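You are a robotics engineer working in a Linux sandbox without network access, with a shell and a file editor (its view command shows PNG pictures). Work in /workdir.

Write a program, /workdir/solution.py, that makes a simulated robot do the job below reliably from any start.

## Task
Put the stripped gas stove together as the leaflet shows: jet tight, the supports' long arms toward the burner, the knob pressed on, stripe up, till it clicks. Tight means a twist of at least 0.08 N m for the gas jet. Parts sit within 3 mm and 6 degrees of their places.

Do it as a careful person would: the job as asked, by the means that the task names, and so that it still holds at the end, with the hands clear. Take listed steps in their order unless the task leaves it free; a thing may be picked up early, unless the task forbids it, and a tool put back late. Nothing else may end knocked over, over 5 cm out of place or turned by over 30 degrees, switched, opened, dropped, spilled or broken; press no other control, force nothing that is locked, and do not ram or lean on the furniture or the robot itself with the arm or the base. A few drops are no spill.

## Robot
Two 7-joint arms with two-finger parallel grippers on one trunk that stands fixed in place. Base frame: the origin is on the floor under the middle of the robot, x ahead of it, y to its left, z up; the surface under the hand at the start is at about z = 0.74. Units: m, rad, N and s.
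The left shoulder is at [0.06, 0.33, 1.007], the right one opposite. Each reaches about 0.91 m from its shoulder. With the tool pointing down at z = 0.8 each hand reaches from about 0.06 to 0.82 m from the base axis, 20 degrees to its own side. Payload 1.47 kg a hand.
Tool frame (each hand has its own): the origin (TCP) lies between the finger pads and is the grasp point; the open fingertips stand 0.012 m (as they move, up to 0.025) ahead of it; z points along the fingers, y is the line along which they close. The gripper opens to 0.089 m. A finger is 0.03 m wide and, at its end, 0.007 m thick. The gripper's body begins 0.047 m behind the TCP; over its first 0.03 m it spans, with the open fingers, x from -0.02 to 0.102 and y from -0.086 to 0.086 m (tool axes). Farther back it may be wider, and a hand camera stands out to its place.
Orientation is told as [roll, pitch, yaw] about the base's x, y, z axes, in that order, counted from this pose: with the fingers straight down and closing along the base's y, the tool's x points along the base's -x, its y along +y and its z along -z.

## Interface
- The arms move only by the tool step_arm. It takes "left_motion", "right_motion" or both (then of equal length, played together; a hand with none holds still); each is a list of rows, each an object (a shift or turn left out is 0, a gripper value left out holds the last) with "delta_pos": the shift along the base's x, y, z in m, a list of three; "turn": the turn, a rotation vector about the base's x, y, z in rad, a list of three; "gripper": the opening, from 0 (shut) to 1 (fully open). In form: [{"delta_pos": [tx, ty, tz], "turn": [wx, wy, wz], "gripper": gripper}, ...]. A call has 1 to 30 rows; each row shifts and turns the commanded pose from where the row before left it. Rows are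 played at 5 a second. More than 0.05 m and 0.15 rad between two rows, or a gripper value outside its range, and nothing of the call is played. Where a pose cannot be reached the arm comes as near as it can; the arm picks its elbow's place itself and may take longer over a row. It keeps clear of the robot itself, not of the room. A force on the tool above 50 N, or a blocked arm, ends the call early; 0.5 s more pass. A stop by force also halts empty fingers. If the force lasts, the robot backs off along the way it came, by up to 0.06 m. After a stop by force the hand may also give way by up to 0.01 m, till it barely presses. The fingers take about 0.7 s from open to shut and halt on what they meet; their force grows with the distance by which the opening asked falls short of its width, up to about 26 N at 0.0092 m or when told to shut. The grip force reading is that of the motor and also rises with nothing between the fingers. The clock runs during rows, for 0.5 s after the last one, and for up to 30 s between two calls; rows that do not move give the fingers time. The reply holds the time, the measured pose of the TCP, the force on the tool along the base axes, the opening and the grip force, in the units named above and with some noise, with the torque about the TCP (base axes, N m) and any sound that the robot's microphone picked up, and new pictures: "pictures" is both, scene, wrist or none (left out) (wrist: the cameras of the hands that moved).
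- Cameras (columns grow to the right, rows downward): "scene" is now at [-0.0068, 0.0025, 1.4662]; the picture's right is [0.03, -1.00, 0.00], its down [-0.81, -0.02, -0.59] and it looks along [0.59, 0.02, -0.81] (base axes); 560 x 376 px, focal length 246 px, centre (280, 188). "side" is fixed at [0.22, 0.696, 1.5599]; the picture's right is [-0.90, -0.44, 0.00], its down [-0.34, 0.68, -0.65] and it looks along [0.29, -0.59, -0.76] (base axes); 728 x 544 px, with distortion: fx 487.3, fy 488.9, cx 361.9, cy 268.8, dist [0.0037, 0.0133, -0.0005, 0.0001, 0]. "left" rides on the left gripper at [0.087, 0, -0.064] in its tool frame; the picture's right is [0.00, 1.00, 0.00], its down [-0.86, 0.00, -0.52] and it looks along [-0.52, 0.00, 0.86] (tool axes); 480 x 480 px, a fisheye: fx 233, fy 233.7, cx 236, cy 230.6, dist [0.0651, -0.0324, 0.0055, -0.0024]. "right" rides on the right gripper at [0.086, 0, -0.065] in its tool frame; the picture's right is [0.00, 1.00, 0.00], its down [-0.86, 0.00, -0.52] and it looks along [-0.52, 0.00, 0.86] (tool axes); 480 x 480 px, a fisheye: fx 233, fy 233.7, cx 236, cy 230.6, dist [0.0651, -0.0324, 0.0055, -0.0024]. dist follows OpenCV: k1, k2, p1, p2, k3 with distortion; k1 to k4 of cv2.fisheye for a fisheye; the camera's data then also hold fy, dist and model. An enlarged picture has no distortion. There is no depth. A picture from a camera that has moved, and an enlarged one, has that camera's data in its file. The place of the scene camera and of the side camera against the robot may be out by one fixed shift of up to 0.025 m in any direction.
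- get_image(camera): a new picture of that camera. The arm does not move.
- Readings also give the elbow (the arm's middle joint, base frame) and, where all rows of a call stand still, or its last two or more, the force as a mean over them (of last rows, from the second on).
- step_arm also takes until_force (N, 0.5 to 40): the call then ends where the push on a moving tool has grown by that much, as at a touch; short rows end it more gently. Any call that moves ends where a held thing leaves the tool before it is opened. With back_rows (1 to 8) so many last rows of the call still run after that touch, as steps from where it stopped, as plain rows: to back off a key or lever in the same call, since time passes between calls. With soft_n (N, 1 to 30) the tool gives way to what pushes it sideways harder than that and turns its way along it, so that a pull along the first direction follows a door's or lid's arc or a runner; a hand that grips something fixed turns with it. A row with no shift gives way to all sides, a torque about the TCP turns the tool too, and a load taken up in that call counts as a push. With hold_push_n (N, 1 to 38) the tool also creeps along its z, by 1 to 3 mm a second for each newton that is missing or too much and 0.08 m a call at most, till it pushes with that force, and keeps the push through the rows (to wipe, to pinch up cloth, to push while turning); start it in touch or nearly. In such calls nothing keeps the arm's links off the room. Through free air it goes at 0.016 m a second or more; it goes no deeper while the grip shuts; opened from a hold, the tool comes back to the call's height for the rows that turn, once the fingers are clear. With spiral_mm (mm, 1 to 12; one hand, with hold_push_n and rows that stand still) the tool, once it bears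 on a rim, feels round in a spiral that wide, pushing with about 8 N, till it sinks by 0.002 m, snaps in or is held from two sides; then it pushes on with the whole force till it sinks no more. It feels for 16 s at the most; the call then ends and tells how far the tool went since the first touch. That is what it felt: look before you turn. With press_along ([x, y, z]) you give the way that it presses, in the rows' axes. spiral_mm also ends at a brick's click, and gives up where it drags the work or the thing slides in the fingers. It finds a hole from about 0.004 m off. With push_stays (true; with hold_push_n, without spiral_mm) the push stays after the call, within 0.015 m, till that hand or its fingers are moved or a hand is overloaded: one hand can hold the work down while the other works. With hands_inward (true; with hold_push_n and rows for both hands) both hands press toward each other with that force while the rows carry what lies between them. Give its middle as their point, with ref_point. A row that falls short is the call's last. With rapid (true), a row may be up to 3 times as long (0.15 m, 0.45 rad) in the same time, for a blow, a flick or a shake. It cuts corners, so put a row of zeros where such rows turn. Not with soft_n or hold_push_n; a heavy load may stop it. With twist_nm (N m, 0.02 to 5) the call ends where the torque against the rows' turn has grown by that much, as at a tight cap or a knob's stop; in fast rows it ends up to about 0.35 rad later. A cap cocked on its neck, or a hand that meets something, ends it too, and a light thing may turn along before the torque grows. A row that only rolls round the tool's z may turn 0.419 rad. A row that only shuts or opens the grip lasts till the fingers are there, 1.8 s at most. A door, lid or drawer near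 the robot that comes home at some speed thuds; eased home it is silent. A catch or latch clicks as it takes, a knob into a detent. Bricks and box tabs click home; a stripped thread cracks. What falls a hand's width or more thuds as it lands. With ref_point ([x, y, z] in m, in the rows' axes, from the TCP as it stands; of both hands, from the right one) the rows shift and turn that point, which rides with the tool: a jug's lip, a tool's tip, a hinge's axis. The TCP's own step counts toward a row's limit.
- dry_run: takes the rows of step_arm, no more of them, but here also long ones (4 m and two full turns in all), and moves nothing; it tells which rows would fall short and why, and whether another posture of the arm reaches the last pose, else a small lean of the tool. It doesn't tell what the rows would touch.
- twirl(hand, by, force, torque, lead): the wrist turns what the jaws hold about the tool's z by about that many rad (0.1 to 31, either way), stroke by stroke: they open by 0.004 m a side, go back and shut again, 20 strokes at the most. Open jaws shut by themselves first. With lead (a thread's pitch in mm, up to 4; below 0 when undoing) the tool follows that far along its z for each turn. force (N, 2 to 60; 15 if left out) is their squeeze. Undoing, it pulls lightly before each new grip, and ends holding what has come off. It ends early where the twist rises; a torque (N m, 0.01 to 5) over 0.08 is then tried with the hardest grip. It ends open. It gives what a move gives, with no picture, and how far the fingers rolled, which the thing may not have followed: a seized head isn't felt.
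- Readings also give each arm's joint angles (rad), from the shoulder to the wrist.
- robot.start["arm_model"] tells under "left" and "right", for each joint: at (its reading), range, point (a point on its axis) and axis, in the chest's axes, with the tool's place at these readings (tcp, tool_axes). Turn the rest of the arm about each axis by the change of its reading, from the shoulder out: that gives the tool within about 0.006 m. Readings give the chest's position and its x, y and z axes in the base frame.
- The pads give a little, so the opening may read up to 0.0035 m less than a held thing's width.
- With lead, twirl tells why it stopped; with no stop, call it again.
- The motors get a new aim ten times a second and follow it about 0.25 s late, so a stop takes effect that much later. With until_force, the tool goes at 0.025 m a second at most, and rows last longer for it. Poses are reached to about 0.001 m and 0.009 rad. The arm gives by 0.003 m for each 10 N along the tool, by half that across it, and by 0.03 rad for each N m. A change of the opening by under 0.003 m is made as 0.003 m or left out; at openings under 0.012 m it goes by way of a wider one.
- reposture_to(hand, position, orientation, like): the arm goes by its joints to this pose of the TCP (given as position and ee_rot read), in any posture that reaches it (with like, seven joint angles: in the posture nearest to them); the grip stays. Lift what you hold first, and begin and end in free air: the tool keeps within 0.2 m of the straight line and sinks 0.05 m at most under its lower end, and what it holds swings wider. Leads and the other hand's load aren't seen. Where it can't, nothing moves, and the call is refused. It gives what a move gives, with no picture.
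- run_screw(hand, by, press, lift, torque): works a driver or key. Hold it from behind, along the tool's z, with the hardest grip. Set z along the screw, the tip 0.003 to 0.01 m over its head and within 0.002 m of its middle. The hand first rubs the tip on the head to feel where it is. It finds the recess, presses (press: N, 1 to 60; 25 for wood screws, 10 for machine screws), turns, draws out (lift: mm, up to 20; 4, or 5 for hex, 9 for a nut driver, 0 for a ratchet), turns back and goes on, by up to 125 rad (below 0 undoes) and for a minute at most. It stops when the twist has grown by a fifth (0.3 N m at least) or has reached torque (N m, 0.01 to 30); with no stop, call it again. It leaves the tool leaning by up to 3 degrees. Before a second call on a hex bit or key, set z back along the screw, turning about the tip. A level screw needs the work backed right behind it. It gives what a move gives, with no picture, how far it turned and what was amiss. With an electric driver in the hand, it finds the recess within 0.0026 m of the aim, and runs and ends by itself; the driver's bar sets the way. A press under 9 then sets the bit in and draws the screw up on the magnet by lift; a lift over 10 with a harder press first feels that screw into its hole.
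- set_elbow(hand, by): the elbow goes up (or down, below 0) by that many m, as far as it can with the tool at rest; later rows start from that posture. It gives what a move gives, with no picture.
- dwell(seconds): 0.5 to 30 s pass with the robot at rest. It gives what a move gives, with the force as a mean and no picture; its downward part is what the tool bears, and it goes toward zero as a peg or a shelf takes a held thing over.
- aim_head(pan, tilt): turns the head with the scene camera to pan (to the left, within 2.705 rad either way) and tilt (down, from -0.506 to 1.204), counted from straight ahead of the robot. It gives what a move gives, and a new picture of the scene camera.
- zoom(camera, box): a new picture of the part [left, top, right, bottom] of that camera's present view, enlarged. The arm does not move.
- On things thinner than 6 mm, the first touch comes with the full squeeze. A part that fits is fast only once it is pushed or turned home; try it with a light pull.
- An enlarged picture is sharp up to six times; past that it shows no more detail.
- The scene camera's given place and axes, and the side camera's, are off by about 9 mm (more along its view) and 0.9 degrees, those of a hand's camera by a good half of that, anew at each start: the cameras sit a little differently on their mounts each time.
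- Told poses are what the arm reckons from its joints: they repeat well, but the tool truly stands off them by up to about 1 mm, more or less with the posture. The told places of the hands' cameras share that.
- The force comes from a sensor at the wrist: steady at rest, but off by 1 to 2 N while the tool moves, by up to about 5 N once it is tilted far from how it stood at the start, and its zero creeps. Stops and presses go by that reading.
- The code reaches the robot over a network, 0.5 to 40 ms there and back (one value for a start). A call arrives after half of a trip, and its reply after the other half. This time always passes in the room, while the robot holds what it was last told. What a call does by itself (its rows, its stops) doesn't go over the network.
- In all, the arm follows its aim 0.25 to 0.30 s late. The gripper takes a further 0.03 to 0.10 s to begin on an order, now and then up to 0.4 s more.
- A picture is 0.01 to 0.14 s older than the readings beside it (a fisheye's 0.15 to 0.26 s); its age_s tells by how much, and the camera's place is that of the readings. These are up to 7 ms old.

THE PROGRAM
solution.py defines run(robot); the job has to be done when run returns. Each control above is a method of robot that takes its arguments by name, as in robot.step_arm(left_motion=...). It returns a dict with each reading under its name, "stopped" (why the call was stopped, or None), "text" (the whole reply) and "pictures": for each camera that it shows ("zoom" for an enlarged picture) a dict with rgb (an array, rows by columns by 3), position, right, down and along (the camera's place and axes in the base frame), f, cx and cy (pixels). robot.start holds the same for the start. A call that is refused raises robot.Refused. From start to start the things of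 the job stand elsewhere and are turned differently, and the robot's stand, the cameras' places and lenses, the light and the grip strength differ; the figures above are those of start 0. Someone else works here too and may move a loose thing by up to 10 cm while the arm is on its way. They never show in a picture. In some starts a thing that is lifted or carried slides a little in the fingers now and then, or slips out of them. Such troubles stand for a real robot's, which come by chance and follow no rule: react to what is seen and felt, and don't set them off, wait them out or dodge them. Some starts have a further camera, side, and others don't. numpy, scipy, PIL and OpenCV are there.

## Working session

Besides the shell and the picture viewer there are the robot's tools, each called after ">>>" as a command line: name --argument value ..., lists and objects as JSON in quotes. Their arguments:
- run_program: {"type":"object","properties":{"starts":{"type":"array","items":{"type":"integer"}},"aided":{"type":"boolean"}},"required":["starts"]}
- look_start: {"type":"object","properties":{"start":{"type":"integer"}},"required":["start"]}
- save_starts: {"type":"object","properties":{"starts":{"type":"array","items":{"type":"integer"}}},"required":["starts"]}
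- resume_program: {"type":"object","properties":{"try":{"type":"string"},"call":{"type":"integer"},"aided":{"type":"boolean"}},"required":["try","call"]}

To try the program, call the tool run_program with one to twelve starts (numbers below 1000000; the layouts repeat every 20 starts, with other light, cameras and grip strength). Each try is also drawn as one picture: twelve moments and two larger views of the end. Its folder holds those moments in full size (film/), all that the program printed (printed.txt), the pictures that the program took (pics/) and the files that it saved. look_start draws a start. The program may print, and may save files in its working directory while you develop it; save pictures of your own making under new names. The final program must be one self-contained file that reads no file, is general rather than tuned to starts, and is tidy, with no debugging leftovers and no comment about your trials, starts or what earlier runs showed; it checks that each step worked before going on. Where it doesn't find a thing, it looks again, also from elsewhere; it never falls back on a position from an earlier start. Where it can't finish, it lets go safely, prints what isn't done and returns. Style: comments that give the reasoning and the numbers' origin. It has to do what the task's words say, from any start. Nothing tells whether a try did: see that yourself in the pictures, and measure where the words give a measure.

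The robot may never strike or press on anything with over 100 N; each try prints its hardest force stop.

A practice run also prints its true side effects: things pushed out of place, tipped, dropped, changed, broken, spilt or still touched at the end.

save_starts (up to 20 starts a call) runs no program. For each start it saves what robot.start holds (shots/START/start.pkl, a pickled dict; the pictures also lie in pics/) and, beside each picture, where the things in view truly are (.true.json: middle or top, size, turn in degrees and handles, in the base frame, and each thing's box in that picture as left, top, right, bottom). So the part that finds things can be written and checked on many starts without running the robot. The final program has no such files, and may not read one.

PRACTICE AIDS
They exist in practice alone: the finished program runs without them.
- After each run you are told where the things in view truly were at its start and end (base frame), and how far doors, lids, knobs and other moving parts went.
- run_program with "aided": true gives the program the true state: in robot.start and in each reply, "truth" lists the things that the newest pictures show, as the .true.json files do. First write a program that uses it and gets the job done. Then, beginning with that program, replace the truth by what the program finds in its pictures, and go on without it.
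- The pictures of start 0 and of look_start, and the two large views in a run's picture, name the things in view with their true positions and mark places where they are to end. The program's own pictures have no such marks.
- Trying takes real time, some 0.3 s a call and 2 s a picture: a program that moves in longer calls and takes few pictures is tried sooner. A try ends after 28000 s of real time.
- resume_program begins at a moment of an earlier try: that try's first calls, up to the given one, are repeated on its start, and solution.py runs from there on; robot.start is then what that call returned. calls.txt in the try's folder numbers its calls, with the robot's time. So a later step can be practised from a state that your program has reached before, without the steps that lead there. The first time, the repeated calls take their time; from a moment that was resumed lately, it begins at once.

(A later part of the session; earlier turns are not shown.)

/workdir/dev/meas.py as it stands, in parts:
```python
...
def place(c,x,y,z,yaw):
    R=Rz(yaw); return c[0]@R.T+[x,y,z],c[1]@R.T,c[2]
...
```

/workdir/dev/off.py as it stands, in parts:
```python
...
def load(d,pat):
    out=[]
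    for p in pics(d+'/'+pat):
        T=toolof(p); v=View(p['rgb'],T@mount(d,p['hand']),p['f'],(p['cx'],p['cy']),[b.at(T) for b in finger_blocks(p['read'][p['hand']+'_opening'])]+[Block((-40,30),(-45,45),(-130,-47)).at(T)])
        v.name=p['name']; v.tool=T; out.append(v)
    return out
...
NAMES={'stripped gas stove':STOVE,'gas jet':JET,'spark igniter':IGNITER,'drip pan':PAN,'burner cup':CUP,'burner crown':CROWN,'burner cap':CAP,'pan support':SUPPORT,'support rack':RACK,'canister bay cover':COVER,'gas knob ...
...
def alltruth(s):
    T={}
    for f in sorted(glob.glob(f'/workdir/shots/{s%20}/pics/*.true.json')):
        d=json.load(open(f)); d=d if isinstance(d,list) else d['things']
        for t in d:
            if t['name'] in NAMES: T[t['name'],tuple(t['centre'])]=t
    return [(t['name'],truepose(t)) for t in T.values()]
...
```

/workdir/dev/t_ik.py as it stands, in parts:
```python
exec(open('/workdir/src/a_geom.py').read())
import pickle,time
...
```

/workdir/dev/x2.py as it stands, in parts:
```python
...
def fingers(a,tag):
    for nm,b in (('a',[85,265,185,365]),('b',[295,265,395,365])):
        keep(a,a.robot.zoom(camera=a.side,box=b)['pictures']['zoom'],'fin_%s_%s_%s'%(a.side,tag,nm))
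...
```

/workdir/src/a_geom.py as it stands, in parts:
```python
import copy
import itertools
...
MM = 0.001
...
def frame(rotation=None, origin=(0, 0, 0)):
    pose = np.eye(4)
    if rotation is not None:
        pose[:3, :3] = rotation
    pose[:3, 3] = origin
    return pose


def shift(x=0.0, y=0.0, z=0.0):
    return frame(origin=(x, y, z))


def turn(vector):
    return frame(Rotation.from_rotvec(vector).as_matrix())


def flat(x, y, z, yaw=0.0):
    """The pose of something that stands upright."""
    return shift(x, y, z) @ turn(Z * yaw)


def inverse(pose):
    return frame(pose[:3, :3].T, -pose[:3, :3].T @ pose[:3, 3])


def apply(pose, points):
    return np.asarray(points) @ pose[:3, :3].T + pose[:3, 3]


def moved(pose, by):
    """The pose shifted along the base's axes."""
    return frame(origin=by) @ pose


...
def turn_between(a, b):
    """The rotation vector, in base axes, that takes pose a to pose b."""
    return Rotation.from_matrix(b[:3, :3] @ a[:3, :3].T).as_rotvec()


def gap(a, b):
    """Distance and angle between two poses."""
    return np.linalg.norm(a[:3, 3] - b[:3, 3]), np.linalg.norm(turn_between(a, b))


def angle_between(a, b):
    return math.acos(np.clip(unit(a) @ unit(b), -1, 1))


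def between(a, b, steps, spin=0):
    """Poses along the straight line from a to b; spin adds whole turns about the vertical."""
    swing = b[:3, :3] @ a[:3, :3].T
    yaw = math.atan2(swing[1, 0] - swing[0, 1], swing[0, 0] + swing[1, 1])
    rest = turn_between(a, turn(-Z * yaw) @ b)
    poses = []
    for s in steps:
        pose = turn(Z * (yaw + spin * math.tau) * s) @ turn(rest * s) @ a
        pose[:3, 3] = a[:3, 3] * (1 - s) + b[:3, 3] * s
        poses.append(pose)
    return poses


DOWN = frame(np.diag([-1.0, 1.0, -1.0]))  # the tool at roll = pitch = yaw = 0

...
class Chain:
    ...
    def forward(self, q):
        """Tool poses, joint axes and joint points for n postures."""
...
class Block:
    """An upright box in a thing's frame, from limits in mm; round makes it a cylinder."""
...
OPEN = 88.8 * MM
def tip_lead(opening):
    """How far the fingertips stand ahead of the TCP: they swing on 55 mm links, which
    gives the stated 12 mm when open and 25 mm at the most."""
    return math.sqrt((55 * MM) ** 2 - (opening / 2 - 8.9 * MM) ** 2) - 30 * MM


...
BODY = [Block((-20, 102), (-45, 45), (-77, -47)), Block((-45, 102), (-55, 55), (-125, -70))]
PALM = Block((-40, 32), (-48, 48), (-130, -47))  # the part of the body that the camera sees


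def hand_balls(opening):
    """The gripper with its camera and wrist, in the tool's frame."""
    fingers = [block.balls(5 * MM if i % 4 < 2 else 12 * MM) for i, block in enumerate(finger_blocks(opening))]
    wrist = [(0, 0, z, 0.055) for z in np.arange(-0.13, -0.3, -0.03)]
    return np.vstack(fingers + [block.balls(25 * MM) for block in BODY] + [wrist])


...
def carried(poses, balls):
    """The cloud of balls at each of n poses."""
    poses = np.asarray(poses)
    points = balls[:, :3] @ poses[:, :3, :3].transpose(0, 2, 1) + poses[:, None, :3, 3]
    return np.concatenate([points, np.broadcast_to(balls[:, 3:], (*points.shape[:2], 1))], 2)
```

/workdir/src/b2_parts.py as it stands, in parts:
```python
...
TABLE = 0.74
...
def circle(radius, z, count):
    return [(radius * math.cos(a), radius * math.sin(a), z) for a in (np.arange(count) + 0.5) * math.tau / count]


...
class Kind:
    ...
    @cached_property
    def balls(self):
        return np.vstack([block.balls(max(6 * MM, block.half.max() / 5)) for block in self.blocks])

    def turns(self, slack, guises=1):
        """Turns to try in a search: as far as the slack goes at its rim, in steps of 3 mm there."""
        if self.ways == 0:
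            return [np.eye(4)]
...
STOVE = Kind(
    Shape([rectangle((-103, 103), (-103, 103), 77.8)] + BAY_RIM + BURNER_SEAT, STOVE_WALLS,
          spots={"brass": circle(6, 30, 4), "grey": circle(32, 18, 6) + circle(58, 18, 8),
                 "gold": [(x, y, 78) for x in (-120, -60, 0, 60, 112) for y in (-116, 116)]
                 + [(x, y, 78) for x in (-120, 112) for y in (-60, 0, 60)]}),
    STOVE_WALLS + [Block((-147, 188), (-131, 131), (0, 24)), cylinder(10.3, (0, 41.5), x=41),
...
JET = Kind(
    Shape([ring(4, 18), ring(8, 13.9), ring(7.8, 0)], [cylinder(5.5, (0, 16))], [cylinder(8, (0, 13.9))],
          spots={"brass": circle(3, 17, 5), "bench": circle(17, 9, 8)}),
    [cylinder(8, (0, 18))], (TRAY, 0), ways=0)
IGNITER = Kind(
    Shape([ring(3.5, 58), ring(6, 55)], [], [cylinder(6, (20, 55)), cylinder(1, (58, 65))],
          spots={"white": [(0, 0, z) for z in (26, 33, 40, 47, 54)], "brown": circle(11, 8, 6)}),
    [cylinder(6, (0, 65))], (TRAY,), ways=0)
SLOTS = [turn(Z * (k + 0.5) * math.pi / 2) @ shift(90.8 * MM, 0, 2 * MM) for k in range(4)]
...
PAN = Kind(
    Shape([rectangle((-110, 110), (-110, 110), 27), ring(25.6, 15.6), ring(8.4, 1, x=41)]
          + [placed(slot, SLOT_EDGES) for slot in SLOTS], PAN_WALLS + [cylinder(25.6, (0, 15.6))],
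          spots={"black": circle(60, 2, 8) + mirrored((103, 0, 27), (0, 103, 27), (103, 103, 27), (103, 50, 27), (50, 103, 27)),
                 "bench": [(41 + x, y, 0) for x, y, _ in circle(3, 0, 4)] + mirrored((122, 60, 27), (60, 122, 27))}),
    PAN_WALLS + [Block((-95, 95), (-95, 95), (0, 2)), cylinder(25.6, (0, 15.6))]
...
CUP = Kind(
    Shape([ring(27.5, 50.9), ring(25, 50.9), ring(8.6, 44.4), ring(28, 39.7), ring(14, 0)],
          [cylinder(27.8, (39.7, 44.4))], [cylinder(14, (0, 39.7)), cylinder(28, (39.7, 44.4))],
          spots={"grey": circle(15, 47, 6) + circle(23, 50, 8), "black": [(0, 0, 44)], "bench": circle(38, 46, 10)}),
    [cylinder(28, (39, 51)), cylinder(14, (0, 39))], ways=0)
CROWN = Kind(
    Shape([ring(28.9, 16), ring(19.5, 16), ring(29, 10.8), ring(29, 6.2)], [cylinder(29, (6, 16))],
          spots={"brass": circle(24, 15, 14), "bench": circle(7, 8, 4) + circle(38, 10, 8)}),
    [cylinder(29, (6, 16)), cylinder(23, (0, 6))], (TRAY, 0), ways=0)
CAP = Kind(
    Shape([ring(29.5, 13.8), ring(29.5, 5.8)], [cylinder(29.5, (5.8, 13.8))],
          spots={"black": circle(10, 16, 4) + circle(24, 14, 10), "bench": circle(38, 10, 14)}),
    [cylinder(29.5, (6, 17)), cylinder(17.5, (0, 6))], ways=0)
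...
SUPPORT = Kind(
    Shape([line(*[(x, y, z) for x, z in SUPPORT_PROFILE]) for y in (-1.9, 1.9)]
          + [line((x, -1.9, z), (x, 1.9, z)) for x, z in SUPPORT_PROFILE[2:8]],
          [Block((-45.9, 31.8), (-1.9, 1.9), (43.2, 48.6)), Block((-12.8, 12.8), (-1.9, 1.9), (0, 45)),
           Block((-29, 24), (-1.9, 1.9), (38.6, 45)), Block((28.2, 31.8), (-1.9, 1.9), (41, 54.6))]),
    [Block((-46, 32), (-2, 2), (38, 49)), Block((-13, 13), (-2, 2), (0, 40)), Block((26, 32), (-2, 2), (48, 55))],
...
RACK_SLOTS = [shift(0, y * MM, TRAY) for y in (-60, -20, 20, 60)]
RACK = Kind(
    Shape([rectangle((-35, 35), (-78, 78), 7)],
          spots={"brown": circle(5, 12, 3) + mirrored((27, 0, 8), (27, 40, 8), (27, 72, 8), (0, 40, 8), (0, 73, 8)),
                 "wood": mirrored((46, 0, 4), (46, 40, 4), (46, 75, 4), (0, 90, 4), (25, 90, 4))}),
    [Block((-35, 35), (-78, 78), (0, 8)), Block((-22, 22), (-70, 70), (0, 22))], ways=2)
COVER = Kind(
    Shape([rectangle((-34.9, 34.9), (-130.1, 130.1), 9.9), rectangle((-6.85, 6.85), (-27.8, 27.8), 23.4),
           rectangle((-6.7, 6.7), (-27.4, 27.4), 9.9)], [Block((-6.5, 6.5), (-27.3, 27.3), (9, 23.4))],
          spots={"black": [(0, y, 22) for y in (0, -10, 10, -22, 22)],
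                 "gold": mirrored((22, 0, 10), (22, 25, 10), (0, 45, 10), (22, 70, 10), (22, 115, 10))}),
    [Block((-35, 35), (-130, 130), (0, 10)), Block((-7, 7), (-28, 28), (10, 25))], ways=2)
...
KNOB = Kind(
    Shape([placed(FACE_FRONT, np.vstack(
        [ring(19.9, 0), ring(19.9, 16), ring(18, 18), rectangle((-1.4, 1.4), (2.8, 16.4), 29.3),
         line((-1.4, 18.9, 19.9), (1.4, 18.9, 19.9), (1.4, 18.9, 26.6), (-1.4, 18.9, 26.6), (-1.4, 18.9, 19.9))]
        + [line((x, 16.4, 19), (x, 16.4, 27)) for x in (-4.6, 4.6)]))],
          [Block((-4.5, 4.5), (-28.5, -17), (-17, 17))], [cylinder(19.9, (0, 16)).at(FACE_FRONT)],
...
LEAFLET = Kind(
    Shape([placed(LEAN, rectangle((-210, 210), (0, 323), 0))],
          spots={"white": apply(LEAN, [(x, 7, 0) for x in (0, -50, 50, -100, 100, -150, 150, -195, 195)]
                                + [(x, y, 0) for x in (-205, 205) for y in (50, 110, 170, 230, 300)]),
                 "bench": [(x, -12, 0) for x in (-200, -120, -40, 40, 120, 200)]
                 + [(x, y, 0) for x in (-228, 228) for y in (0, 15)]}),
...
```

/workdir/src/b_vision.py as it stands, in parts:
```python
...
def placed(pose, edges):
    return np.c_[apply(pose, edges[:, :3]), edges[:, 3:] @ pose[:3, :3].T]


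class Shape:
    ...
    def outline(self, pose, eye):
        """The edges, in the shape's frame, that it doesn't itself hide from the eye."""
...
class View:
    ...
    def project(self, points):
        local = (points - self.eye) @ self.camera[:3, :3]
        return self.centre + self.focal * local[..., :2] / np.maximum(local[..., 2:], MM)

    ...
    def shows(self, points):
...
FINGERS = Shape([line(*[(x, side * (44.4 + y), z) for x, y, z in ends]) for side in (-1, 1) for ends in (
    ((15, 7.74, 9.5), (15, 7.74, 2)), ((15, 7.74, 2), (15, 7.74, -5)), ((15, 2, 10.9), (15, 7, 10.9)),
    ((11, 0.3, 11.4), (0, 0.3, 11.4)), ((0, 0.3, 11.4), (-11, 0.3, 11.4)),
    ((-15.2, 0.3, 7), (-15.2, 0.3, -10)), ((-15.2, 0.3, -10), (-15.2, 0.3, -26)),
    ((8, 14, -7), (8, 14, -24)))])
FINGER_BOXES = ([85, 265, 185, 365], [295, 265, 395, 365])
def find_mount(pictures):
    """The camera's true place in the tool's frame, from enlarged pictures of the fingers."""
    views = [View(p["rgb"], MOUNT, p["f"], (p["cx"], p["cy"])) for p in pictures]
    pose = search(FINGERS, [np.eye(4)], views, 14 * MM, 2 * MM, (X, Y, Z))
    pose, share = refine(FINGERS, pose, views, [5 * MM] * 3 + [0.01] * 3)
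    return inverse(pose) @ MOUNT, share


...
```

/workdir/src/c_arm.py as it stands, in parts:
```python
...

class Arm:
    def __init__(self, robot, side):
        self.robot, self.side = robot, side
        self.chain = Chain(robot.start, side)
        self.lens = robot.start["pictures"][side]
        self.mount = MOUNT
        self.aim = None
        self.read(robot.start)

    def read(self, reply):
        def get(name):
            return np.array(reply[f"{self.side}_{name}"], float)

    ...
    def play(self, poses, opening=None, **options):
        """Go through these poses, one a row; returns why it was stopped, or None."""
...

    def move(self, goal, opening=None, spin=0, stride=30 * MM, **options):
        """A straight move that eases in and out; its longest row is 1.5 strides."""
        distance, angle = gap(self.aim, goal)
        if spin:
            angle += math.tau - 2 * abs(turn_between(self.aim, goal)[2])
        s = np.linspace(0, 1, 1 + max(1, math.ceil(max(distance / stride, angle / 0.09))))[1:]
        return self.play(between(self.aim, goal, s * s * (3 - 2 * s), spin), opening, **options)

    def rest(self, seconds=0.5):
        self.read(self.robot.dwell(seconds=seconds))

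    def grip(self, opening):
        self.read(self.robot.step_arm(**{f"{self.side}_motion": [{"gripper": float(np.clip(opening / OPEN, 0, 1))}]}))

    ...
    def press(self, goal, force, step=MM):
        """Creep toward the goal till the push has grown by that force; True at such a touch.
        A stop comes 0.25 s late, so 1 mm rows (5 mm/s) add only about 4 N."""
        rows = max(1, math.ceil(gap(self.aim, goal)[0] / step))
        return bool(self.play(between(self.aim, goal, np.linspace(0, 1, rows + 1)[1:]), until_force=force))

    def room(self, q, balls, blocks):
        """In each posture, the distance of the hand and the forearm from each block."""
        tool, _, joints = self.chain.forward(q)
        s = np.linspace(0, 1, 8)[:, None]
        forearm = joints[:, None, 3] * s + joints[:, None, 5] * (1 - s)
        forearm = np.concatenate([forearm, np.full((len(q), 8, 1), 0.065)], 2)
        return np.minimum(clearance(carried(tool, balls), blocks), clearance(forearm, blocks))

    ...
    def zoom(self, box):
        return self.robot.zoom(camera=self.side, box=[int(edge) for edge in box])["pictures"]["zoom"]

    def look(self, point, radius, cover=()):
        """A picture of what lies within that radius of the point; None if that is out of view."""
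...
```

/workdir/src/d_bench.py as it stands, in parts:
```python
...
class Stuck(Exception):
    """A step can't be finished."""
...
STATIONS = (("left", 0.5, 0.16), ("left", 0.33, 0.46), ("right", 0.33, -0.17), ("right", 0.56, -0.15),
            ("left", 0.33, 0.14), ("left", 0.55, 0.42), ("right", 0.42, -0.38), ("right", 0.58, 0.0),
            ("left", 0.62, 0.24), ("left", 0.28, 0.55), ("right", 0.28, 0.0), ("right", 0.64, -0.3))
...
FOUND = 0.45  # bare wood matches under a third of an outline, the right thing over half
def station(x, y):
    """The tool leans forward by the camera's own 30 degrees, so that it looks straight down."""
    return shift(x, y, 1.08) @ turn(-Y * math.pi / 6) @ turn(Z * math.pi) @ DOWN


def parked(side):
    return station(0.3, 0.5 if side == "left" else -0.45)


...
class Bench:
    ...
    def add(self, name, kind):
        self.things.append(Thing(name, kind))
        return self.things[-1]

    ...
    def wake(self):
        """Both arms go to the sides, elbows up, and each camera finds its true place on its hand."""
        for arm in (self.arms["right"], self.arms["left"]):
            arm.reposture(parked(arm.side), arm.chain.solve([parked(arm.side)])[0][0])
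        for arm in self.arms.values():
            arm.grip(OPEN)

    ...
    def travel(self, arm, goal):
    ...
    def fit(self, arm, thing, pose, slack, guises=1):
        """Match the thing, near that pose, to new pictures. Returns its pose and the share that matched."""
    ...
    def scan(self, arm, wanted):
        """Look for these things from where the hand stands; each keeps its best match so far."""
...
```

```bash
cd /workdir; export OMP_NUM_THREADS=1; python3 - <<'E'
s=open('src/a_geom.py').read()
s=s.replace('''that the camera sees
''','''that the camera sees
HAND_BOX = Block((-60, 105), (-90, 90), (-330, 25))  # all of it, with the wrist
''')
open('src/a_geom.py','w').write(s)
s=open('src/c_arm.py').read()
s=s.replace('''        self.aim = None
        self.read(robot.start)''','''        self.load, self.held = None, None  # the thing in the fingers, and its pose in the tool's frame
        self.aim = None
        self.read(robot.start)''')
old=s[s.index('    def move(self'):s.index('    def rest(self')]
new='''    def move(self, goal, opening=None, **options):
        """A straight move that eases in and out."""
        s = eased(strides(self.aim, goal))
        return self.play(between(self.aim, goal, s), opening, **options)

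    def follow(self, postures, goal=None):
        """Go through the poses of these closely spaced postures, easing in and out."""
        poses = self.chain.forward(postures)[0]
        way = np.cumsum([0] + [strides(a, b) + 1e-6 for a, b in zip(poses, poses[1:])])
        at = eased(way[-1]) * way[-1]
        poses = list(self.chain.forward(np.transpose([np.interp(at, way, joint) for joint in postures.T]))[0])
        return self.play(poses if goal is None else poses[:-1] + [goal], until_force=None)

'''
new=new.replace(", until_force=None","")
s=s.replace(old,new)
s=s.replace('''class Arm:
''','''def strides(a, b):
    """The length of a move in mean rows of 30 mm or 0.09 rad; easing makes the longest 1.5 times that."""
    distance, angle = gap(a, b)
    return max(distance / (30 * MM), angle / 0.09)


def eased(rows):
    s = np.linspace(0, 1, 2 + int(rows))[1:]
    return s * s * (3 - 2 * s)


class Arm:
''')
s=s.replace('''    def room(self, q''','''    def balls(self):
        """The hand and what it holds, in the tool's frame."""
        balls = hand_balls(self.opening)
        return balls if self.load is None else np.vstack([balls, carried([self.held], self.load.kind.balls)[0]])

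    def room(self, q''')
open('src/c_arm.py','w').write(s)
s=open('src/a_geom.py').read()
old=s[s.index('def between(a'):s.index('DOWN = frame')]
new='''def between(a, b, steps):
    """Poses along the straight line from a to b."""
    spin = turn_between(a, b)
    return [frame((turn(spin * s) @ a)[:3, :3], a[:3, 3] * (1 - s) + b[:3, 3] * s) for s in steps]


'''
s=s.replace(old,new)
open('src/a_geom.py','w').write(s)
E
cat > src/e_hands.py <<'E'


# ---------------------------------------------------------------------------
# Taking a part and setting it in its place.
# ---------------------------------------------------------------------------

class Hold:
    """How a part is taken from above. In mm: its width between the fingers, the height of
    the fingertips in its frame, and the play that the fingers leave on each side."""

    def __init__(self, width, tips, play, yaws=None, lean=30, ahead=0.0, floor=-99):
        self.width, self.opening = width * MM, (width + 2 * play) * MM
        self.tips, self.ahead, self.floor = tips * MM, ahead * MM, floor * MM
        self.yaws = np.arange(24) * math.tau / 24 if yaws is None else np.radians(yaws)
        self.tilts = np.radians([t for t in (0, 10, -10, 20, -20, 30, -30) if abs(t) <= lean])

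    def grasp(self, yaw, tilt):
        """The tool's pose in the part's frame. A tilt lowers one corner of the 31 mm wide fingers."""
        tips = max(self.tips, self.floor + 15.5 * MM * abs(math.sin(tilt)))
        return (shift(0, self.ahead, tips) @ turn(Z * yaw) @ turn(Y * tilt) @ DOWN
                @ shift(z=-tip_lead(self.width)))


HOLDS = {
    JET: Hold(16, 3, 6, lean=0),  # upright, since the wrist has to screw it on
    IGNITER: Hold(12, 30, 7),
    PAN: Hold(51.2, 4, 6, floor=4, lean=10),  # by its collar
    CUP: Hold(56, 38, 6),
    CROWN: Hold(58, 6.5, 6, floor=2),
    CAP: Hold(59, 6.5, 6, floor=2),
    SUPPORT: Hold(3.8, 28, 7, yaws=(0, 180), floor=20),
    COVER: Hold(13.7, 12.5, 7, yaws=(90, 270), floor=12, lean=20),  # by its handle
    KNOB: Hold(9.2, -9, 6, yaws=(90, 270), ahead=-35, lean=0),  # by its bar, 1.5 mm clear of its body
}
LOOK_FROM = 70 * MM  # above a grasp; the camera then has the part in the middle of its view


class Seat:
    """A part's place: its pose in the frame of a host, and how far out along which of
    its own axes it first meets anything."""

    def __init__(self, host, local, entry, out=Z):
        self.host, self.local, self.entry, self.out = host, local, entry * MM, out

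    def pose(self, out=0.0):
        return self.host.pose @ self.local @ frame(origin=self.out * out)

    def hover(self):
        return self.pose(self.entry + 25 * MM)


class Hands(Bench):
    def plan(self, thing, pose, seat):
        """The cost, the arm and the grasp of the handiest way to bring the thing from that pose to the seat."""
        hold, blocks = HOLDS[thing.kind], self.blocks(thing)
        balls = hand_balls(hold.opening)
        best = (np.inf, None, None)
        for arm, tilt in itertools.product(self.arms.values(), hold.tilts):
            lean = (tilt / 0.2) ** 2
            if lean > best[0]:
                continue
            grasps = [hold.grasp(yaw, tilt) for yaw in hold.yaws]
            stops = [pose, moved(pose, Z * LOOK_FROM), seat.pose(), seat.hover()]
            costs = arm.costs([stop @ grasp for stop in stops for grasp in grasps], balls, blocks).reshape(2, 2, -1).sum(1)
            ways = thing.kind.ways or len(grasps)  # a part that is the same turned round may go in that way
            costs = lean + costs[0] + np.tile(costs[1].reshape(ways, -1).min(0), ways)
            best = min(best, (costs.min(), arm, grasps[costs.argmin()]), key=lambda entry: entry[0])
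        return best
E
cat > dev/t13.py <<'E'
exec(open('/workdir/dev/off.py').read())
for f in('c_arm','d_bench','e_hands'): exec(open('/workdir/src/%s.py'%f).read())
class Fake: pass
LEAF={0:(.75,.13,-94),1:(.65,.24,-93),2:(.71,.13,-96),3:(.74,.25,-92),5:(.74,.18,-90),6:(.75,.27,-91),7:(.68,.24,-94),8:(.69,.17,-90),9:(.81,.25,-84),4:(.88,.18,-90)}
for s in range(20):
    r=Fake(); r.start=pickle.load(open(f'/workdir/shots/{s}/start.pkl','rb')); B=Hands(r); N={}
    for a in B.arms.values(): a.joints[6]=0
    for n,p in alltruth(s):
        if n=='leaflet': continue
        t=B.add(n,NAMES[n]); t.pose=p; N.setdefault(n.split()[-1],[]).append(t)
    if s in LEAF: x,y,a=LEAF[s]; B.add('l',LEAFLET).pose=flat(x,y,TABLE,math.radians(a))
    st=N['stove'][0]; out=[]; t0=time.time()
    def do(t,seat):
        c,a,g=B.plan(t,t.pose,seat); t.pose=seat.pose()
        out.append('%s %s'%(t.name.split()[-1][:3],'--' if a is None else '%s%d/%d'%(a.side[0],round(math.degrees(angle_between(g[:3,2],-Z))),c)))
    for n,loc,e in(('jet',shift(z=.030),9),('igniter',shift(.041,0,.022),19),('pan',shift(z=.053),34),('cup',shift(z=.030),39),('crown',shift(z=.0745),7),('cap',shift(z=.0845),6)): do(N[n][0],Seat(st,loc,e))
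    sup=sorted(N['support'],key=lambda t:t.pose[0,3]); seats=sorted([Seat(N['pan'][0],sl,13) for sl in SLOTS],key=lambda z:-np.linalg.norm(z.pose()[:2,3]-[.06,-.33]))
    for t,z in zip(sup,seats): do(t,z)
    do(N['cover'][0],Seat(st,shift(.1532,0,.070),8)); do(N['knob'][0],Seat(st,shift(.1468,-.133,.0413),11,-Y))
    print(s,' '.join(out),'%.0fs'%(time.time()-t0))
E
python3 dev/t13.py
```

```text
0 jet l0/0 ign l0/0 pan l0/0 cup r0/0 cro l0/0 cap r0/0 sup l10/0 sup r0/0 sup r0/0 sup r0/0 cov r0/0 kno l0/0 2s
1 jet l0/0 ign l0/0 pan l0/0 cup r10/1 cro l0/0 cap l0/0 sup l0/0 sup r10/2 sup r0/0 sup r0/0 cov l0/0 kno r0/0 2s
2 jet l0/0 ign l0/0 pan l0/0 cup r10/1 cro l0/0 cap l0/1 sup l0/0 sup l10/1 sup l0/0 sup r0/0 cov l0/0 kno r0/0 2s
3 jet l0/0 ign l0/0 pan l0/0 cup r0/0 cro l0/0 cap r0/1 sup l20/4 sup r10/1 sup r0/1 sup r0/0 cov r0/0 kno r0/0 2s
4 jet l0/0 ign l0/0 pan l0/0 cup r10/1 cro l0/0 cap r10/1 sup -- sup -- sup -- sup -- cov r0/0 kno l0/0 2s
5 jet l0/0 ign l0/0 pan l0/0 cup l0/0 cro l0/0 cap l0/0 sup l10/1 sup r10/2 sup r0/0 sup r0/0 cov l0/0 kno r0/0 2s
6 jet l0/0 ign l0/0 pan l0/0 cup r20/3 cro l0/0 cap l10/1 sup l20/3 sup l20/6 sup l30/14 sup r0/0 cov l0/0 kno l0/0 2s
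7 jet l0/0 ign l0/0 pan l0/0 cup l0/0 cro l0/0 cap l0/0 sup l10/0 sup r10/2 sup r0/0 sup r0/0 cov r0/0 kno l0/0 2s
8 jet l0/0 ign l0/0 pan l0/0 cup r0/0 cro l0/0 cap r0/0 sup l10/0 sup r0/0 sup r0/0 sup r0/0 cov r0/0 kno r0/0 2s
9 jet l0/0 ign l0/0 pan l0/0 cup l10/1 cro l0/0 cap l0/0 sup l30/11 sup -- sup -- sup r10/1 cov r0/2 kno r0/0 2s
10 jet l0/0 ign l0/0 pan l0/0 cup r20/4 cro l0/0 cap r0/1 sup l10/0 sup r10/2 sup r0/0 sup r0/0 cov r0/0 kno r0/0 2s
11 jet l0/0 ign l0/0 pan l0/0 cup r10/1 cro l0/0 cap l0/0 sup l0/0 sup l0/0 sup l0/0 sup r0/0 cov l0/0 kno l0/0 2s
12 jet l0/0 ign l0/0 pan l0/0 cup l0/0 cro l0/0 cap r0/1 sup l10/1 sup r0/1 sup r0/0 sup r0/0 cov r0/0 kno l0/0 2s
13 jet l0/0 ign l0/0 pan l0/0 cup r20/3 cro l0/0 cap l0/1 sup l0/0 sup l0/0 sup l0/0 sup r0/0 cov l0/0 kno r0/0 2s
14 jet l0/0 ign l0/0 pan l0/0 cup r0/0 cro l0/0 cap r0/1 sup l10/1 sup r10/1 sup r0/1 sup r0/0 cov r0/0 kno r0/0 2s
15 jet l0/0 ign l0/0 pan l0/0 cup r0/0 cro l0/0 cap r0/0 sup l0/0 sup r0/0 sup r0/0 sup r0/0 cov r0/4 kno r0/0 2s
16 jet l0/0 ign l0/0 pan l0/0 cup l0/0 cro l0/0 cap l0/0 sup l10/3 sup l20/9 sup -- sup r0/0 cov r20/5 kno l0/0 2s
17 jet l0/0 ign l0/0 pan l0/0 cup r0/0 cro l0/0 cap r0/1 sup r20/3 sup r0/1 sup r0/1 sup -- cov r0/0 kno r0/0 2s
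18 jet l0/0 ign l0/0 pan l0/0 cup r10/1 cro l0/0 cap r0/0 sup l10/0 sup r0/0 sup r0/0 sup r0/0 cov l0/0 kno r0/0 2s
19 jet l0/0 ign l0/0 pan l0/0 cup r0/0 cro l0/0 cap l0/1 sup r10/2 sup r0/0 sup r0/0 sup r0/0 cov -- kno r0/0 2s
```

```bash
cd /workdir; export OMP_NUM_THREADS=1; cat > src/e_hands.py <<'E'


# ---------------------------------------------------------------------------
# Taking a part and setting it in its place.
# ---------------------------------------------------------------------------

class Hold:
    """A way to take a part from above. In mm, in the part's frame: its width between the
    fingers, the point between their tips, the play on each side of it as they come down,
    and the floor under them. Yaws and the greatest lean are in degrees."""

    def __init__(self, width, tips, play=6, floor=-99, yaws=range(0, 360, 15), lean=30, cost=0):
        self.width, self.opening = width * MM, min(OPEN, (width + 2 * play) * MM)
        self.tips, self.floor, self.cost = np.array(tips) * MM, floor * MM, cost
        self.yaws = np.radians(yaws)
        self.tilts = np.radians([t for t in (0, 10, -10, 20, -20, 30, -30) if abs(t) <= lean])

    def grasp(self, yaw, tilt):
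        """The tool's pose in the part's frame. A tilt lowers one corner of the 31 mm wide fingers."""
        lift = max(0, self.floor + 15.5 * MM * abs(math.sin(tilt)) - self.tips[2])
        return flat(*self.tips + Z * lift, yaw) @ turn(Y * tilt) @ DOWN @ shift(z=-tip_lead(self.width))


# The hand can only lean about the line along which it closes, so long parts have a
# second hold, end to end, for when the arm has to lean the other way to reach them.
HOLDS = {
    JET: [Hold(16, (0, 0, 3), lean=0)],  # upright, since the wrist has to screw it on
    IGNITER: [Hold(12, (0, 0, 30), play=7)],
    PAN: [Hold(51.2, (0, 0, 4), floor=4, lean=20)],  # by its collar
    CUP: [Hold(56, (0, 0, 38))],
    CROWN: [Hold(58, (0, 0, 6.5), floor=2)],
    CAP: [Hold(59, (0, 0, 6.5), floor=2)],
    SUPPORT: [Hold(3.8, (0, 0, 28), play=7, floor=20, yaws=(0, 180)),
              Hold(77.7, (-7, 0, 38), play=3.5, yaws=(90, 270), cost=4)],
    COVER: [Hold(13.7, (0, 0, 12.5), play=7, floor=12, yaws=(90, 270)),  # by its handle
            Hold(55.6, (0, 0, 12.5), floor=12, yaws=(0, 180), cost=3)],
    KNOB: [Hold(9.2, (0, -35, -9), yaws=(90, 270), lean=0)],  # by its bar, 1.5 mm clear of its body
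}
LOOK_FROM = 70 * MM  # above a grasp; the camera then has the part in the middle of its view

Plan = collections.namedtuple("Plan", "cost arm hold grasp")


class Seat:
    """A part's place: its pose in the frame of a host, and how far out along which of
    its own axes it first meets anything."""

    def __init__(self, host, local, entry, out=Z):
        self.host, self.local, self.entry, self.out = host, local, entry * MM, out

    def pose(self, out=0.0):
        return self.host.pose @ self.local @ frame(origin=self.out * out)

    def hover(self):
        return self.pose(self.entry + 25 * MM)


class Hands(Bench):
    def plan(self, thing, pose, seat):
        """The handiest way to bring the thing from that pose to the seat."""
        best, blocks = Plan(np.inf, None, None, None), self.blocks(thing)
        stops = [pose, moved(pose, Z * LOOK_FROM), seat.pose(), seat.hover()]
        for hold in HOLDS[thing.kind]:
            balls, ways = hand_balls(hold.opening), thing.kind.ways or len(hold.yaws)
            for tilt, arm in itertools.product(hold.tilts, self.arms.values()):
                least = hold.cost + (tilt / 0.2) ** 2
                if least < best.cost:
                    grasps = [hold.grasp(yaw, tilt) for yaw in hold.yaws]
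                    costs = arm.costs([stop @ grasp for stop in stops for grasp in grasps], balls, blocks)
                    take, put = costs.reshape(2, 2, -1).sum(1)
                    # A part that is the same when turned round may go in whichever way is handiest.
                    costs = least + take + np.tile(put.reshape(ways, -1).min(0), ways)
                    if costs.min() < best.cost:
                        best = Plan(costs.min(), arm, hold, grasps[costs.argmin()])
        return best

    def way_to(self, seat, things, spare_seats):
        """The thing that is handiest to bring to the seat, and the seats it goes through: where
        no one hold reaches both ends, it is set down in a spare seat and taken anew."""
        options = [(self.plan(thing, thing.pose, seat).cost, thing, [seat]) for thing in things]
        for spare in spare_seats if min(option[0] for option in options) > 5 else ():
            onward = 5 + self.plan(things[0], spare.pose(), seat).cost
            options += [(onward + self.plan(thing, thing.pose, spare).cost, thing, [spare, seat]) for thing in things]
        return min(options, key=lambda option: option[0])
E
sed -i 's/^import copy$/import collections\nimport copy/' src/a_geom.py
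python3 - <<'E'
s=open('dev/t13.py').read()
s=s.replace("c,a,g=B.plan(t,t.pose,seat)","c,a,h,g=B.plan(t,t.pose,seat)").replace("'%s%d/%d'%(a.side[0],","'%s%d/%d'%(a.side[0]+'*'*(h.cost>0),")
s=s.replace("    for t,z in zip(sup,seats): do(t,z)","""    while seats:
        z=seats.pop(0); c,t,way=B.way_to(z,sup,seats); sup.remove(t)
        for k,w in enumerate(way): do(t,w); out[-1]=('>' if k else '')+out[-1][4:]""")
open('dev/t13.py','w').write(s)
E
python3 dev/t13.py | cut -d' ' -f1,8,9,12- ; grep -n "cover" truth_all.txt | sed -n 20p
```

```text
0 cup r0/0 cap r0/0 l10/0 r0/0 r0/0 r0/0 cov r0/0 kno l0/0 2s
1 cup r10/1 cap l0/0 l0/0 r10/2 r0/0 r0/0 cov l0/0 kno r0/0 3s
2 cup r10/1 cap l0/1 l0/0 l0/0 l0/0 r0/0 cov l0/0 kno r0/0 2s
3 cup r0/0 cap r0/1 l20/4 r10/1 r0/1 r0/0 cov r0/0 kno r0/0 3s
4 cup r10/1 cap r10/1 r0/0 >l0/0 r10/2 >l0/0 r30/11 >l0/0 r*30/17 cov r0/0 kno l0/0 11s
5 cup l0/0 cap l0/0 l10/1 r10/2 r0/0 r0/0 cov l0/0 kno r0/0 3s
6 cup r20/3 cap l10/1 l20/3 r0/0 >l0/0 r0/0 >l0/0 r0/0 cov l0/0 kno l0/0 5s
7 cup l0/0 cap l0/0 l10/0 r10/2 r0/0 r0/0 cov r0/0 kno l0/0 2s
8 cup r0/0 cap r0/0 l10/0 r0/0 r0/0 r0/0 cov r0/0 kno r0/0 2s
9 cup l10/1 cap l0/0 r0/0 >l0/0 r0/0 >l0/0 r0/0 >l0/0 r10/1 cov r0/2 kno r0/0 9s
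10 cup r20/4 cap r0/1 l10/0 r10/2 r0/0 r0/0 cov r0/0 kno r0/0 3s
11 cup r10/1 cap l0/0 l0/0 l0/0 l0/0 r0/0 cov l0/0 kno l0/0 2s
12 cup l0/0 cap r0/1 l10/1 r0/1 r0/0 r0/0 cov r0/0 kno l0/0 3s
13 cup r20/3 cap l0/1 l0/0 l0/0 l0/0 r0/0 cov l0/0 kno r0/0 2s
14 cup r0/0 cap r0/1 l10/1 r10/1 r0/1 r0/0 cov r0/0 kno r0/0 3s
15 cup r0/0 cap r0/0 l0/0 r0/0 r0/0 r0/0 cov l*0/3 kno r0/0 2s
16 cup l0/0 cap l0/0 l10/3 r0/0 >l0/0 r0/0 >l0/0 r0/0 cov r*10/4 kno l0/0 5s
17 cup r0/0 cap r0/1 r20/3 r0/1 r0/1 r*10/8 cov r0/0 kno r0/0 4s
18 cup r10/1 cap r0/0 l10/0 r0/0 r0/0 r0/0 cov l0/0 kno r0/0 2s
19 cup r0/0 cap l0/1 r10/2 r0/0 r0/0 r0/0 cov l*0/3 kno r0/0 2s
218:   canister bay cover [0.564, -0.005, 0.753] [0.07, 0.261, 0.026] -86.0 0 [0.74, 0.766] 
```

```bash
cd /workdir; export OMP_NUM_THREADS=1; cat >> src/d_bench.py <<'E'

    def survey(self, wanted, stations):
        """Look from station after station till these things are all recognised well."""
        for count, (side, x, y) in enumerate(stations):
            # A fair match is enough once every part of the bench has been seen.
            missing = [thing for thing in wanted if thing.score < (0.6 if count < 4 else 0.4)]
            if not missing:
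                break
            self.travel(self.arms[side], station(x, y))
            self.scan(self.arms[side], missing)

    def measure(self, arm, thing, slack=4 * MM):
        """Correct the thing's pose from close by; False where it isn't there."""
        pose, share = self.fit(arm, thing, thing.pose, slack)
        if share < FOUND:
            return False
        if thing.fitted:
            # The stove and what sits in it move as one. This also hands the
            # measuring arm's own error, up to 1 mm, on to all their places.
            change = pose @ inverse(thing.pose)
            for part in self.things:
                if part.fitted:
                    part.pose = change @ part.pose
        thing.pose = pose
        return True

    def calibrate(self, arm):
        pictures = [arm.zoom(box) for box in FINGER_BOXES]
        self.travel(arm, station(0.36, 0.3 if arm.side == "left" else -0.25))
        pictures += [arm.zoom(box) for box in FINGER_BOXES]
        arm.mount, share = find_mount(pictures)
E
cat >> src/e_hands.py <<'E'

    def see_load(self, arm):
        """Correct the held part's pose in the fingers. It can slide and swing between the pads only."""
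        thing = arm.load
        pose = arm.pose @ arm.held
        view = arm.look(apply(pose, thing.kind.shape.middle), min(0.045, thing.kind.shape.radius + 6 * MM))
        pose, share = refine(thing.kind.shape, pose, [view], [MM, 0.5 * MM, MM, 0.005, 0.02, 0.005], arm.pose[:3, :3])
        arm.held = inverse(arm.pose) @ pose
        return share > FOUND

    def take(self, thing, seat):
        for attempt in range(4):
            _, arm, hold, grasp = self.plan(thing, thing.pose, seat)
            if arm is None:
                raise Stuck(f"no hand can bring the {thing.name} to its place")
            self.travel(arm, moved(thing.pose @ grasp, Z * LOOK_FROM))
            arm.grip(hold.opening)
            if not self.measure(arm, thing, 6 * MM):
                raise Stuck(f"the {thing.name} is gone")
            goal = thing.pose @ grasp
            arm.move(moved(goal, Z * (LOOK_FROM - 25 * MM)))
            if arm.press(goal, 6, 4 * MM):
                raise Stuck(f"blocked at {thing.name}")
            arm.grip(0)
            arm.rest()
            arm.load, arm.held = thing, inverse(grasp)
            self.see_load(arm)
            arm.move(moved(arm.aim, Z * LOOK_FROM))
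            return arm, hold

    def carry(self, arm, hold, seat):
        """Bring the held part over its seat; returns the turn about its axis with which it goes in."""
        thing = arm.load
        turns = [turn(Z * math.tau * k / (thing.kind.ways or 24)) for k in range(thing.kind.ways or 24)]
        if thing.kind.ways == 1:
            turns = [np.eye(4)]
        goals = [stop @ t @ inverse(arm.held) for stop in (seat.pose(), seat.hover()) for t in turns]
        costs = arm.costs(goals, hand_balls(hold.opening), self.blocks(thing)).reshape(2, -1).sum(0)
        way = turns[costs.argmin()]
        thing.pose = None
        if thing.kind is PAN:
            self.travel(arm, moved(seat.hover() @ way @ inverse(arm.held), Z * 0.03))
        else:
            self.travel(arm, seat.hover() @ way @ inverse(arm.held))
        self.see_load(arm)
        thing.pose = arm.pose @ arm.held
        if thing.kind is not PAN:
            self.measure(arm, seat.host)
        return way

    def put(self, arm, hold, seat):
        way = self.carry(arm, hold, seat)
        arm.move(seat.pose(seat.entry + 4 * MM) @ way @ inverse(arm.held))
        arm.press(seat.pose(-10 * MM) @ way @ inverse(arm.held), 4)
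        arm.rest()
        arm.load.pose = arm.pose @ arm.held

    def let_go(self, arm, hold):
        thing = arm.load
        arm.grip(hold.opening)
        arm.load = None
        arm.move(moved(arm.aim, Z * LOOK_FROM))
        arm.rest()
E
cat > dev/h.py <<'E'
# ---- dev harness: logs, overlays
import pickle,json,time,traceback
np.set_printoptions(suppress=True,linewidth=220,precision=2)
LOG=open('log.txt','w',buffering=1); CNT=[0]; ST={'t':0,'truth':[],'calls':0}
def log(*a): print('[%d %.0f]'%(ST['calls'],ST['t']),*a,file=LOG)
def ps(p): return '(%.1f %.1f %.1f | %.1f %.1f %.1f)'%(*(p[:3,3]*1e3),*np.degrees(Rotation.from_matrix(p[:3,:3]).as_rotvec()))
def kname(shape): return [k for k,v in globals().items() if isinstance(v,Kind) and v.shape is shape][0] if shape is not FINGERS else 'FINGERS'
class Spy:
    def __init__(s,r): s.r=r; s.start=r.start; s.Refused=r.Refused
    def __getattr__(s,n):
        f=getattr(s.r,n)
        def g(**k):
            r=f(**k); ST['calls']+=1; ST['t']=r.get('time',ST['t'])
            if r.get('truth'): ST['truth']=r['truth']
            if n in('zoom','get_image'): return r
            known=[l for l in r['text'].split('\n') if l and not l.startswith(('left','right','time','chest','head'))]
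            if r['stopped'] or known or n in('twirl','reposture_to'): log(n,{a:b for a,b in k.items() if a in('until_force','hold_push_n','by','spiral_mm','hand')},'|',' / '.join(known)[:400])
            return r
        return g
_refine=refine
def refine(shape,pose,views,spread,*a,**k):
    p,sh=_refine(shape,pose,views,spread,*a,**k); n=kname(shape)
    if n=='FINGERS': log('mount share %.2f'%sh); return p,sh
    CNT[0]+=1; tag='%03d_%s'%(CNT[0],n)
    tr=[t for t in ST['truth'] if TN.get(t['name'])==n]; ts=''
    if tr:
        t=min(tr,key=lambda t:np.linalg.norm(np.array(t['centre'])-p[:3,3])); ts='T %s y%s t%s z%s'%(t['centre'],t['yaw'],t['tilt'],t['foot_top_z'][0])
    log(' fit',tag,'%.2f'%sh,ps(p),'d',(p[:3,3]-pose[:3,3])*1e3,ts)
    for i,v in enumerate(views):
        im=v.rgb[...,::-1].copy(); e=placed(p,shape.outline(p,v.eye)); e=e[v.shows(e[:,:3])] if len(e) else e
        for q in v.project(e[:,:3]): cv2.circle(im,tuple(int(round(x*16)) for x in q),14,(0,255,0),-1,cv2.LINE_AA,4)
        cv2.imwrite('o_%s_%d.jpg'%(tag,i),im,[1,90])
    pickle.dump((n,pose,p,spread,a,k,[(cv2.imencode('.png',v.rgb)[1],v.camera,v.focal,v.centre+0.5,[(b.pose,b.half,b.corner) for b in v.cover],np.packbits(v.valid)) for v in views],tr),open('f_%s.pkl'%tag,'wb'))
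    return p,sh
TN={'stripped gas stove':'STOVE','gas jet':'JET','spark igniter':'IGNITER','drip pan':'PAN','burner cup':'CUP','burner crown':'CROWN','burner cap':'CAP','pan support':'SUPPORT','support rack':'RACK','canister bay cover':'COVER','gas knob':'KNOB','leaflet':'LEAFLET'}
def spy(cls,name,after=None):
    f=getattr(cls,name)
    def g(self,*a,**k):
        r=f(self,*a,**k); after(self,r,*a,**k); return r
    setattr(cls,name,g)
spy(Hands,'see_load',lambda s,r,a,*x:log('  held',a.load and a.load.name,r,ps(a.held),'open %.1f'%(a.opening*1e3),'F',a.force))
spy(Arm,'press',lambda a,r,g,*x,**k:log('  press',r,x,'short',(a.pose[:3,3]-g[:3,3])*1e3,'F',a.force,'M',a.moment))
spy(Arm,'grip',lambda a,r,o:log('  grip %.1f -> %.1f'%(o*1e3,a.opening*1e3),'F',a.force))
spy(Bench,'travel',lambda s,r,a,g:log('travel',a.side,a.pose[:3,3]*1e3,'q',a.joints,'err %.1f'%(gap(a.pose,g)[0]*1e3)))
E
cat > dev/j1.py <<'E'
def run(robot):
    robot=Spy(robot)
    try: job(robot)
    except Exception: log(traceback.format_exc()); print(traceback.format_exc()[-300:])
def job(robot):
    B=Hands(robot); B.wake()
    for a in B.arms.values(): B.calibrate(a)
    N={n:B.add(n,k) for n,k in(('stove',STOVE),('leaflet',LEAFLET),('pan',PAN),('rack',RACK),('cover',COVER),('knob',KNOB),('crown',CROWN),('cup',CUP),('cap',CAP),('igniter',IGNITER),('jet',JET))}
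    B.survey(list(N.values()),STATIONS)
    log({n:round(t.score,2) for n,t in N.items()})
    st=N['stove']; st.fitted=True
    sup=[]
    for slot in RACK_SLOTS:
        t=B.add('support',SUPPORT); sup.append(t)
    R=B.arms['right']; B.travel(R,station(np.clip(N['rack'].pose[0,3]-0.15,0.3,0.6),N['rack'].pose[1,3]))
    for t,slot in zip(sup,RACK_SLOTS): t.pose,sh=B.fit(R,t,N['rack'].pose@slot,0.015,2)
    def do(t,seat):
        log('=====',t.name)
        arm,hold=B.take(t,seat); B.put(arm,hold,seat)
        log('  seated',t.name,ps(inverse(seat.pose())@t.pose),'F',arm.force)
        if t.kind is JET:
            for k in range(3):
                r=arm.read(robot.twirl(hand=arm.side,by=20,force=20,torque=0.15,lead=1.0)); log('  after twirl',ps(inverse(seat.pose())@arm.pose@arm.held),arm.joints,arm.opening)
                if 'twist' in r['text'] or r['stopped']: break
        if t.kind is KNOB:
            for f in(5,8,8):
                arm.press(moved(arm.aim,-(seat.pose()[:3,:3]@seat.out)*0.008),f,0.5*MM); arm.rest(); log('  knob',ps(inverse(seat.pose())@arm.pose@arm.held),'F',arm.force)
        B.let_go(arm,hold)
        t.pose=t.pose if t.kind.ways else frame(seat.pose()[:3,:3],t.pose[:3,3])
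        p=t.pose; t.pose=None; p,sh=B.fit(arm,t,p,0.004); t.pose=p; t.fitted=True
        log('  result',t.name,ps(inverse(seat.pose())@t.pose))
    do(N['jet'],Seat(st,shift(z=.030),9))
    do(N['igniter'],Seat(st,shift(.041,0,.022),19))
    do(N['pan'],Seat(st,shift(z=.053),34))
    do(N['cup'],Seat(N['pan'],shift(z=.030-.053),39))
    do(N['crown'],Seat(N['cup'],shift(z=.0445),7))
    do(N['cap'],Seat(N['crown'],shift(z=.010),6))
    seats=sorted([Seat(N['pan'],sl,13) for sl in SLOTS],key=lambda z:-np.linalg.norm(z.pose()[:2,3]-[.06,-.33]))
    while seats:
        z=seats.pop(0); c,t,way=B.way_to(z,sup,seats); sup.remove(t)
        for w in way: t.fitted=False; do(t,w)
    do(N['cover'],Seat(st,shift(.1532,0,.070),8))
    do(N['knob'],Seat(st,shift(.1468,-.133,.0413),11,-Y))
    for a in B.arms.values(): B.travel(a,parked(a.side))
    B.travel(B.arms['left'],station(st.pose[0,3]-0.15,st.pose[1,3])); robot.get_image(camera='left')
    for t in ST['truth']: log(t['name'],t['centre'],t['yaw'],t['tilt'],t['foot_top_z'])
E
cat > dev/mk.sh <<'E'
#!/bin/bash
cd /workdir; cat src/a_geom.py src/b_vision.py src/b1_colour.py src/b2_parts.py src/c_arm.py src/d_bench.py src/e_hands.py "$@" > solution.py
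python3 -c "import ast;ast.parse(open('/workdir/solution.py').read())"; python3 -m pyflakes solution.py 2>/dev/null | head
E
chmod +x dev/mk.sh; dev/mk.sh dev/h.py dev/j1.py
```

```text
(no output)
```

>>> run_program --starts '[108]' --aided true

```text
start 108: the program ran to its end; ended at 68 s after 77 calls; force stops 0; side effects: none; picture: runs/010_start108/film.png
truly, at the start (base frame, m): stripped gas stove middle [0.481, 0.14, 0.779], turned -90.0 degrees; spark igniter middle [0.333, 0.395, 0.78], turned -88.0 degrees; drip pan middle [0.551, 0.458, 0.754], turned -86.0 degrees; burner cup middle [0.497, -0.333, 0.766], turned -23.0 degrees; burner crown middle [0.329, 0.53, 0.756], turned -88.0 degrees; burner cap middle [0.378, -0.311, 0.748], turned 163.0 degrees; canister bay cover middle [0.521, -0.107, 0.753], turned -90.0 degrees; pan support middle [0.524, -0.204, 0.775], turned -99.0 degrees; pan support middle [0.564, -0.21, 0.775], turned -99.0 degrees; pan support middle [0.603, -0.217, 0.775], turned -99.0 degrees; pan support middle [0.643, -0.223, 0.775], turned -99.0 degrees; gas jet middle [0.331, 0.445, 0.757], turned -88.0 degrees; gas knob middle [0.309, -0.116, 0.768], turned -86.0 degrees; knob rest middle [0.314, -0.116, 0.746], turned -86.0 degrees; support rack middle [0.583, -0.22, 0.751], turned -99.0 degrees; heat cover middle [0.542, -0.5, 0.751], turned -90.0 degrees
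truly, at the end (base frame, m): stripped gas stove middle [0.481, 0.14, 0.779], turned -90.0 degrees; spark igniter middle [0.333, 0.395, 0.78], turned -88.0 degrees; drip pan middle [0.551, 0.458, 0.754], turned -86.0 degrees; burner cup middle [0.497, -0.333, 0.766], turned -23.0 degrees; burner crown middle [0.329, 0.53, 0.756], turned -88.0 degrees; burner cap middle [0.378, -0.311, 0.748], turned 163.0 degrees; canister bay cover middle [0.521, -0.107, 0.753], turned -90.0 degrees; pan support middle [0.524, -0.204, 0.775], turned -99.0 degrees; pan support middle [0.564, -0.21, 0.775], turned -99.0 degrees; pan support middle [0.603, -0.217, 0.775], turned -99.0 degrees; pan support middle [0.643, -0.223, 0.775], turned -99.0 degrees; gas jet middle [0.331, 0.445, 0.757], turned -88.0 degrees; gas knob middle [0.309, -0.116, 0.768], turned -86.0 degrees; burner parts board middle [0.331, 0.47, 0.753], turned -88.0 degrees; support rack middle [0.583, -0.22, 0.751], turned -99.0 degrees; knob rest middle [0.314, -0.116, 0.746], turned -86.0 degrees
^^^^^^^^^^^^^^^^
  File "solution.py", line 1231, in do
    arm,hold=B.take(t,seat); B.put(arm,hold,seat)
             ~~~~~~^^^^^^^^
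  File "solution.py", line 1120, in take
    raise Stuck(f"no hand can bring the {thing.name} to its place")
<run_path>.Stuck: no hand can bring the jet to its place
```

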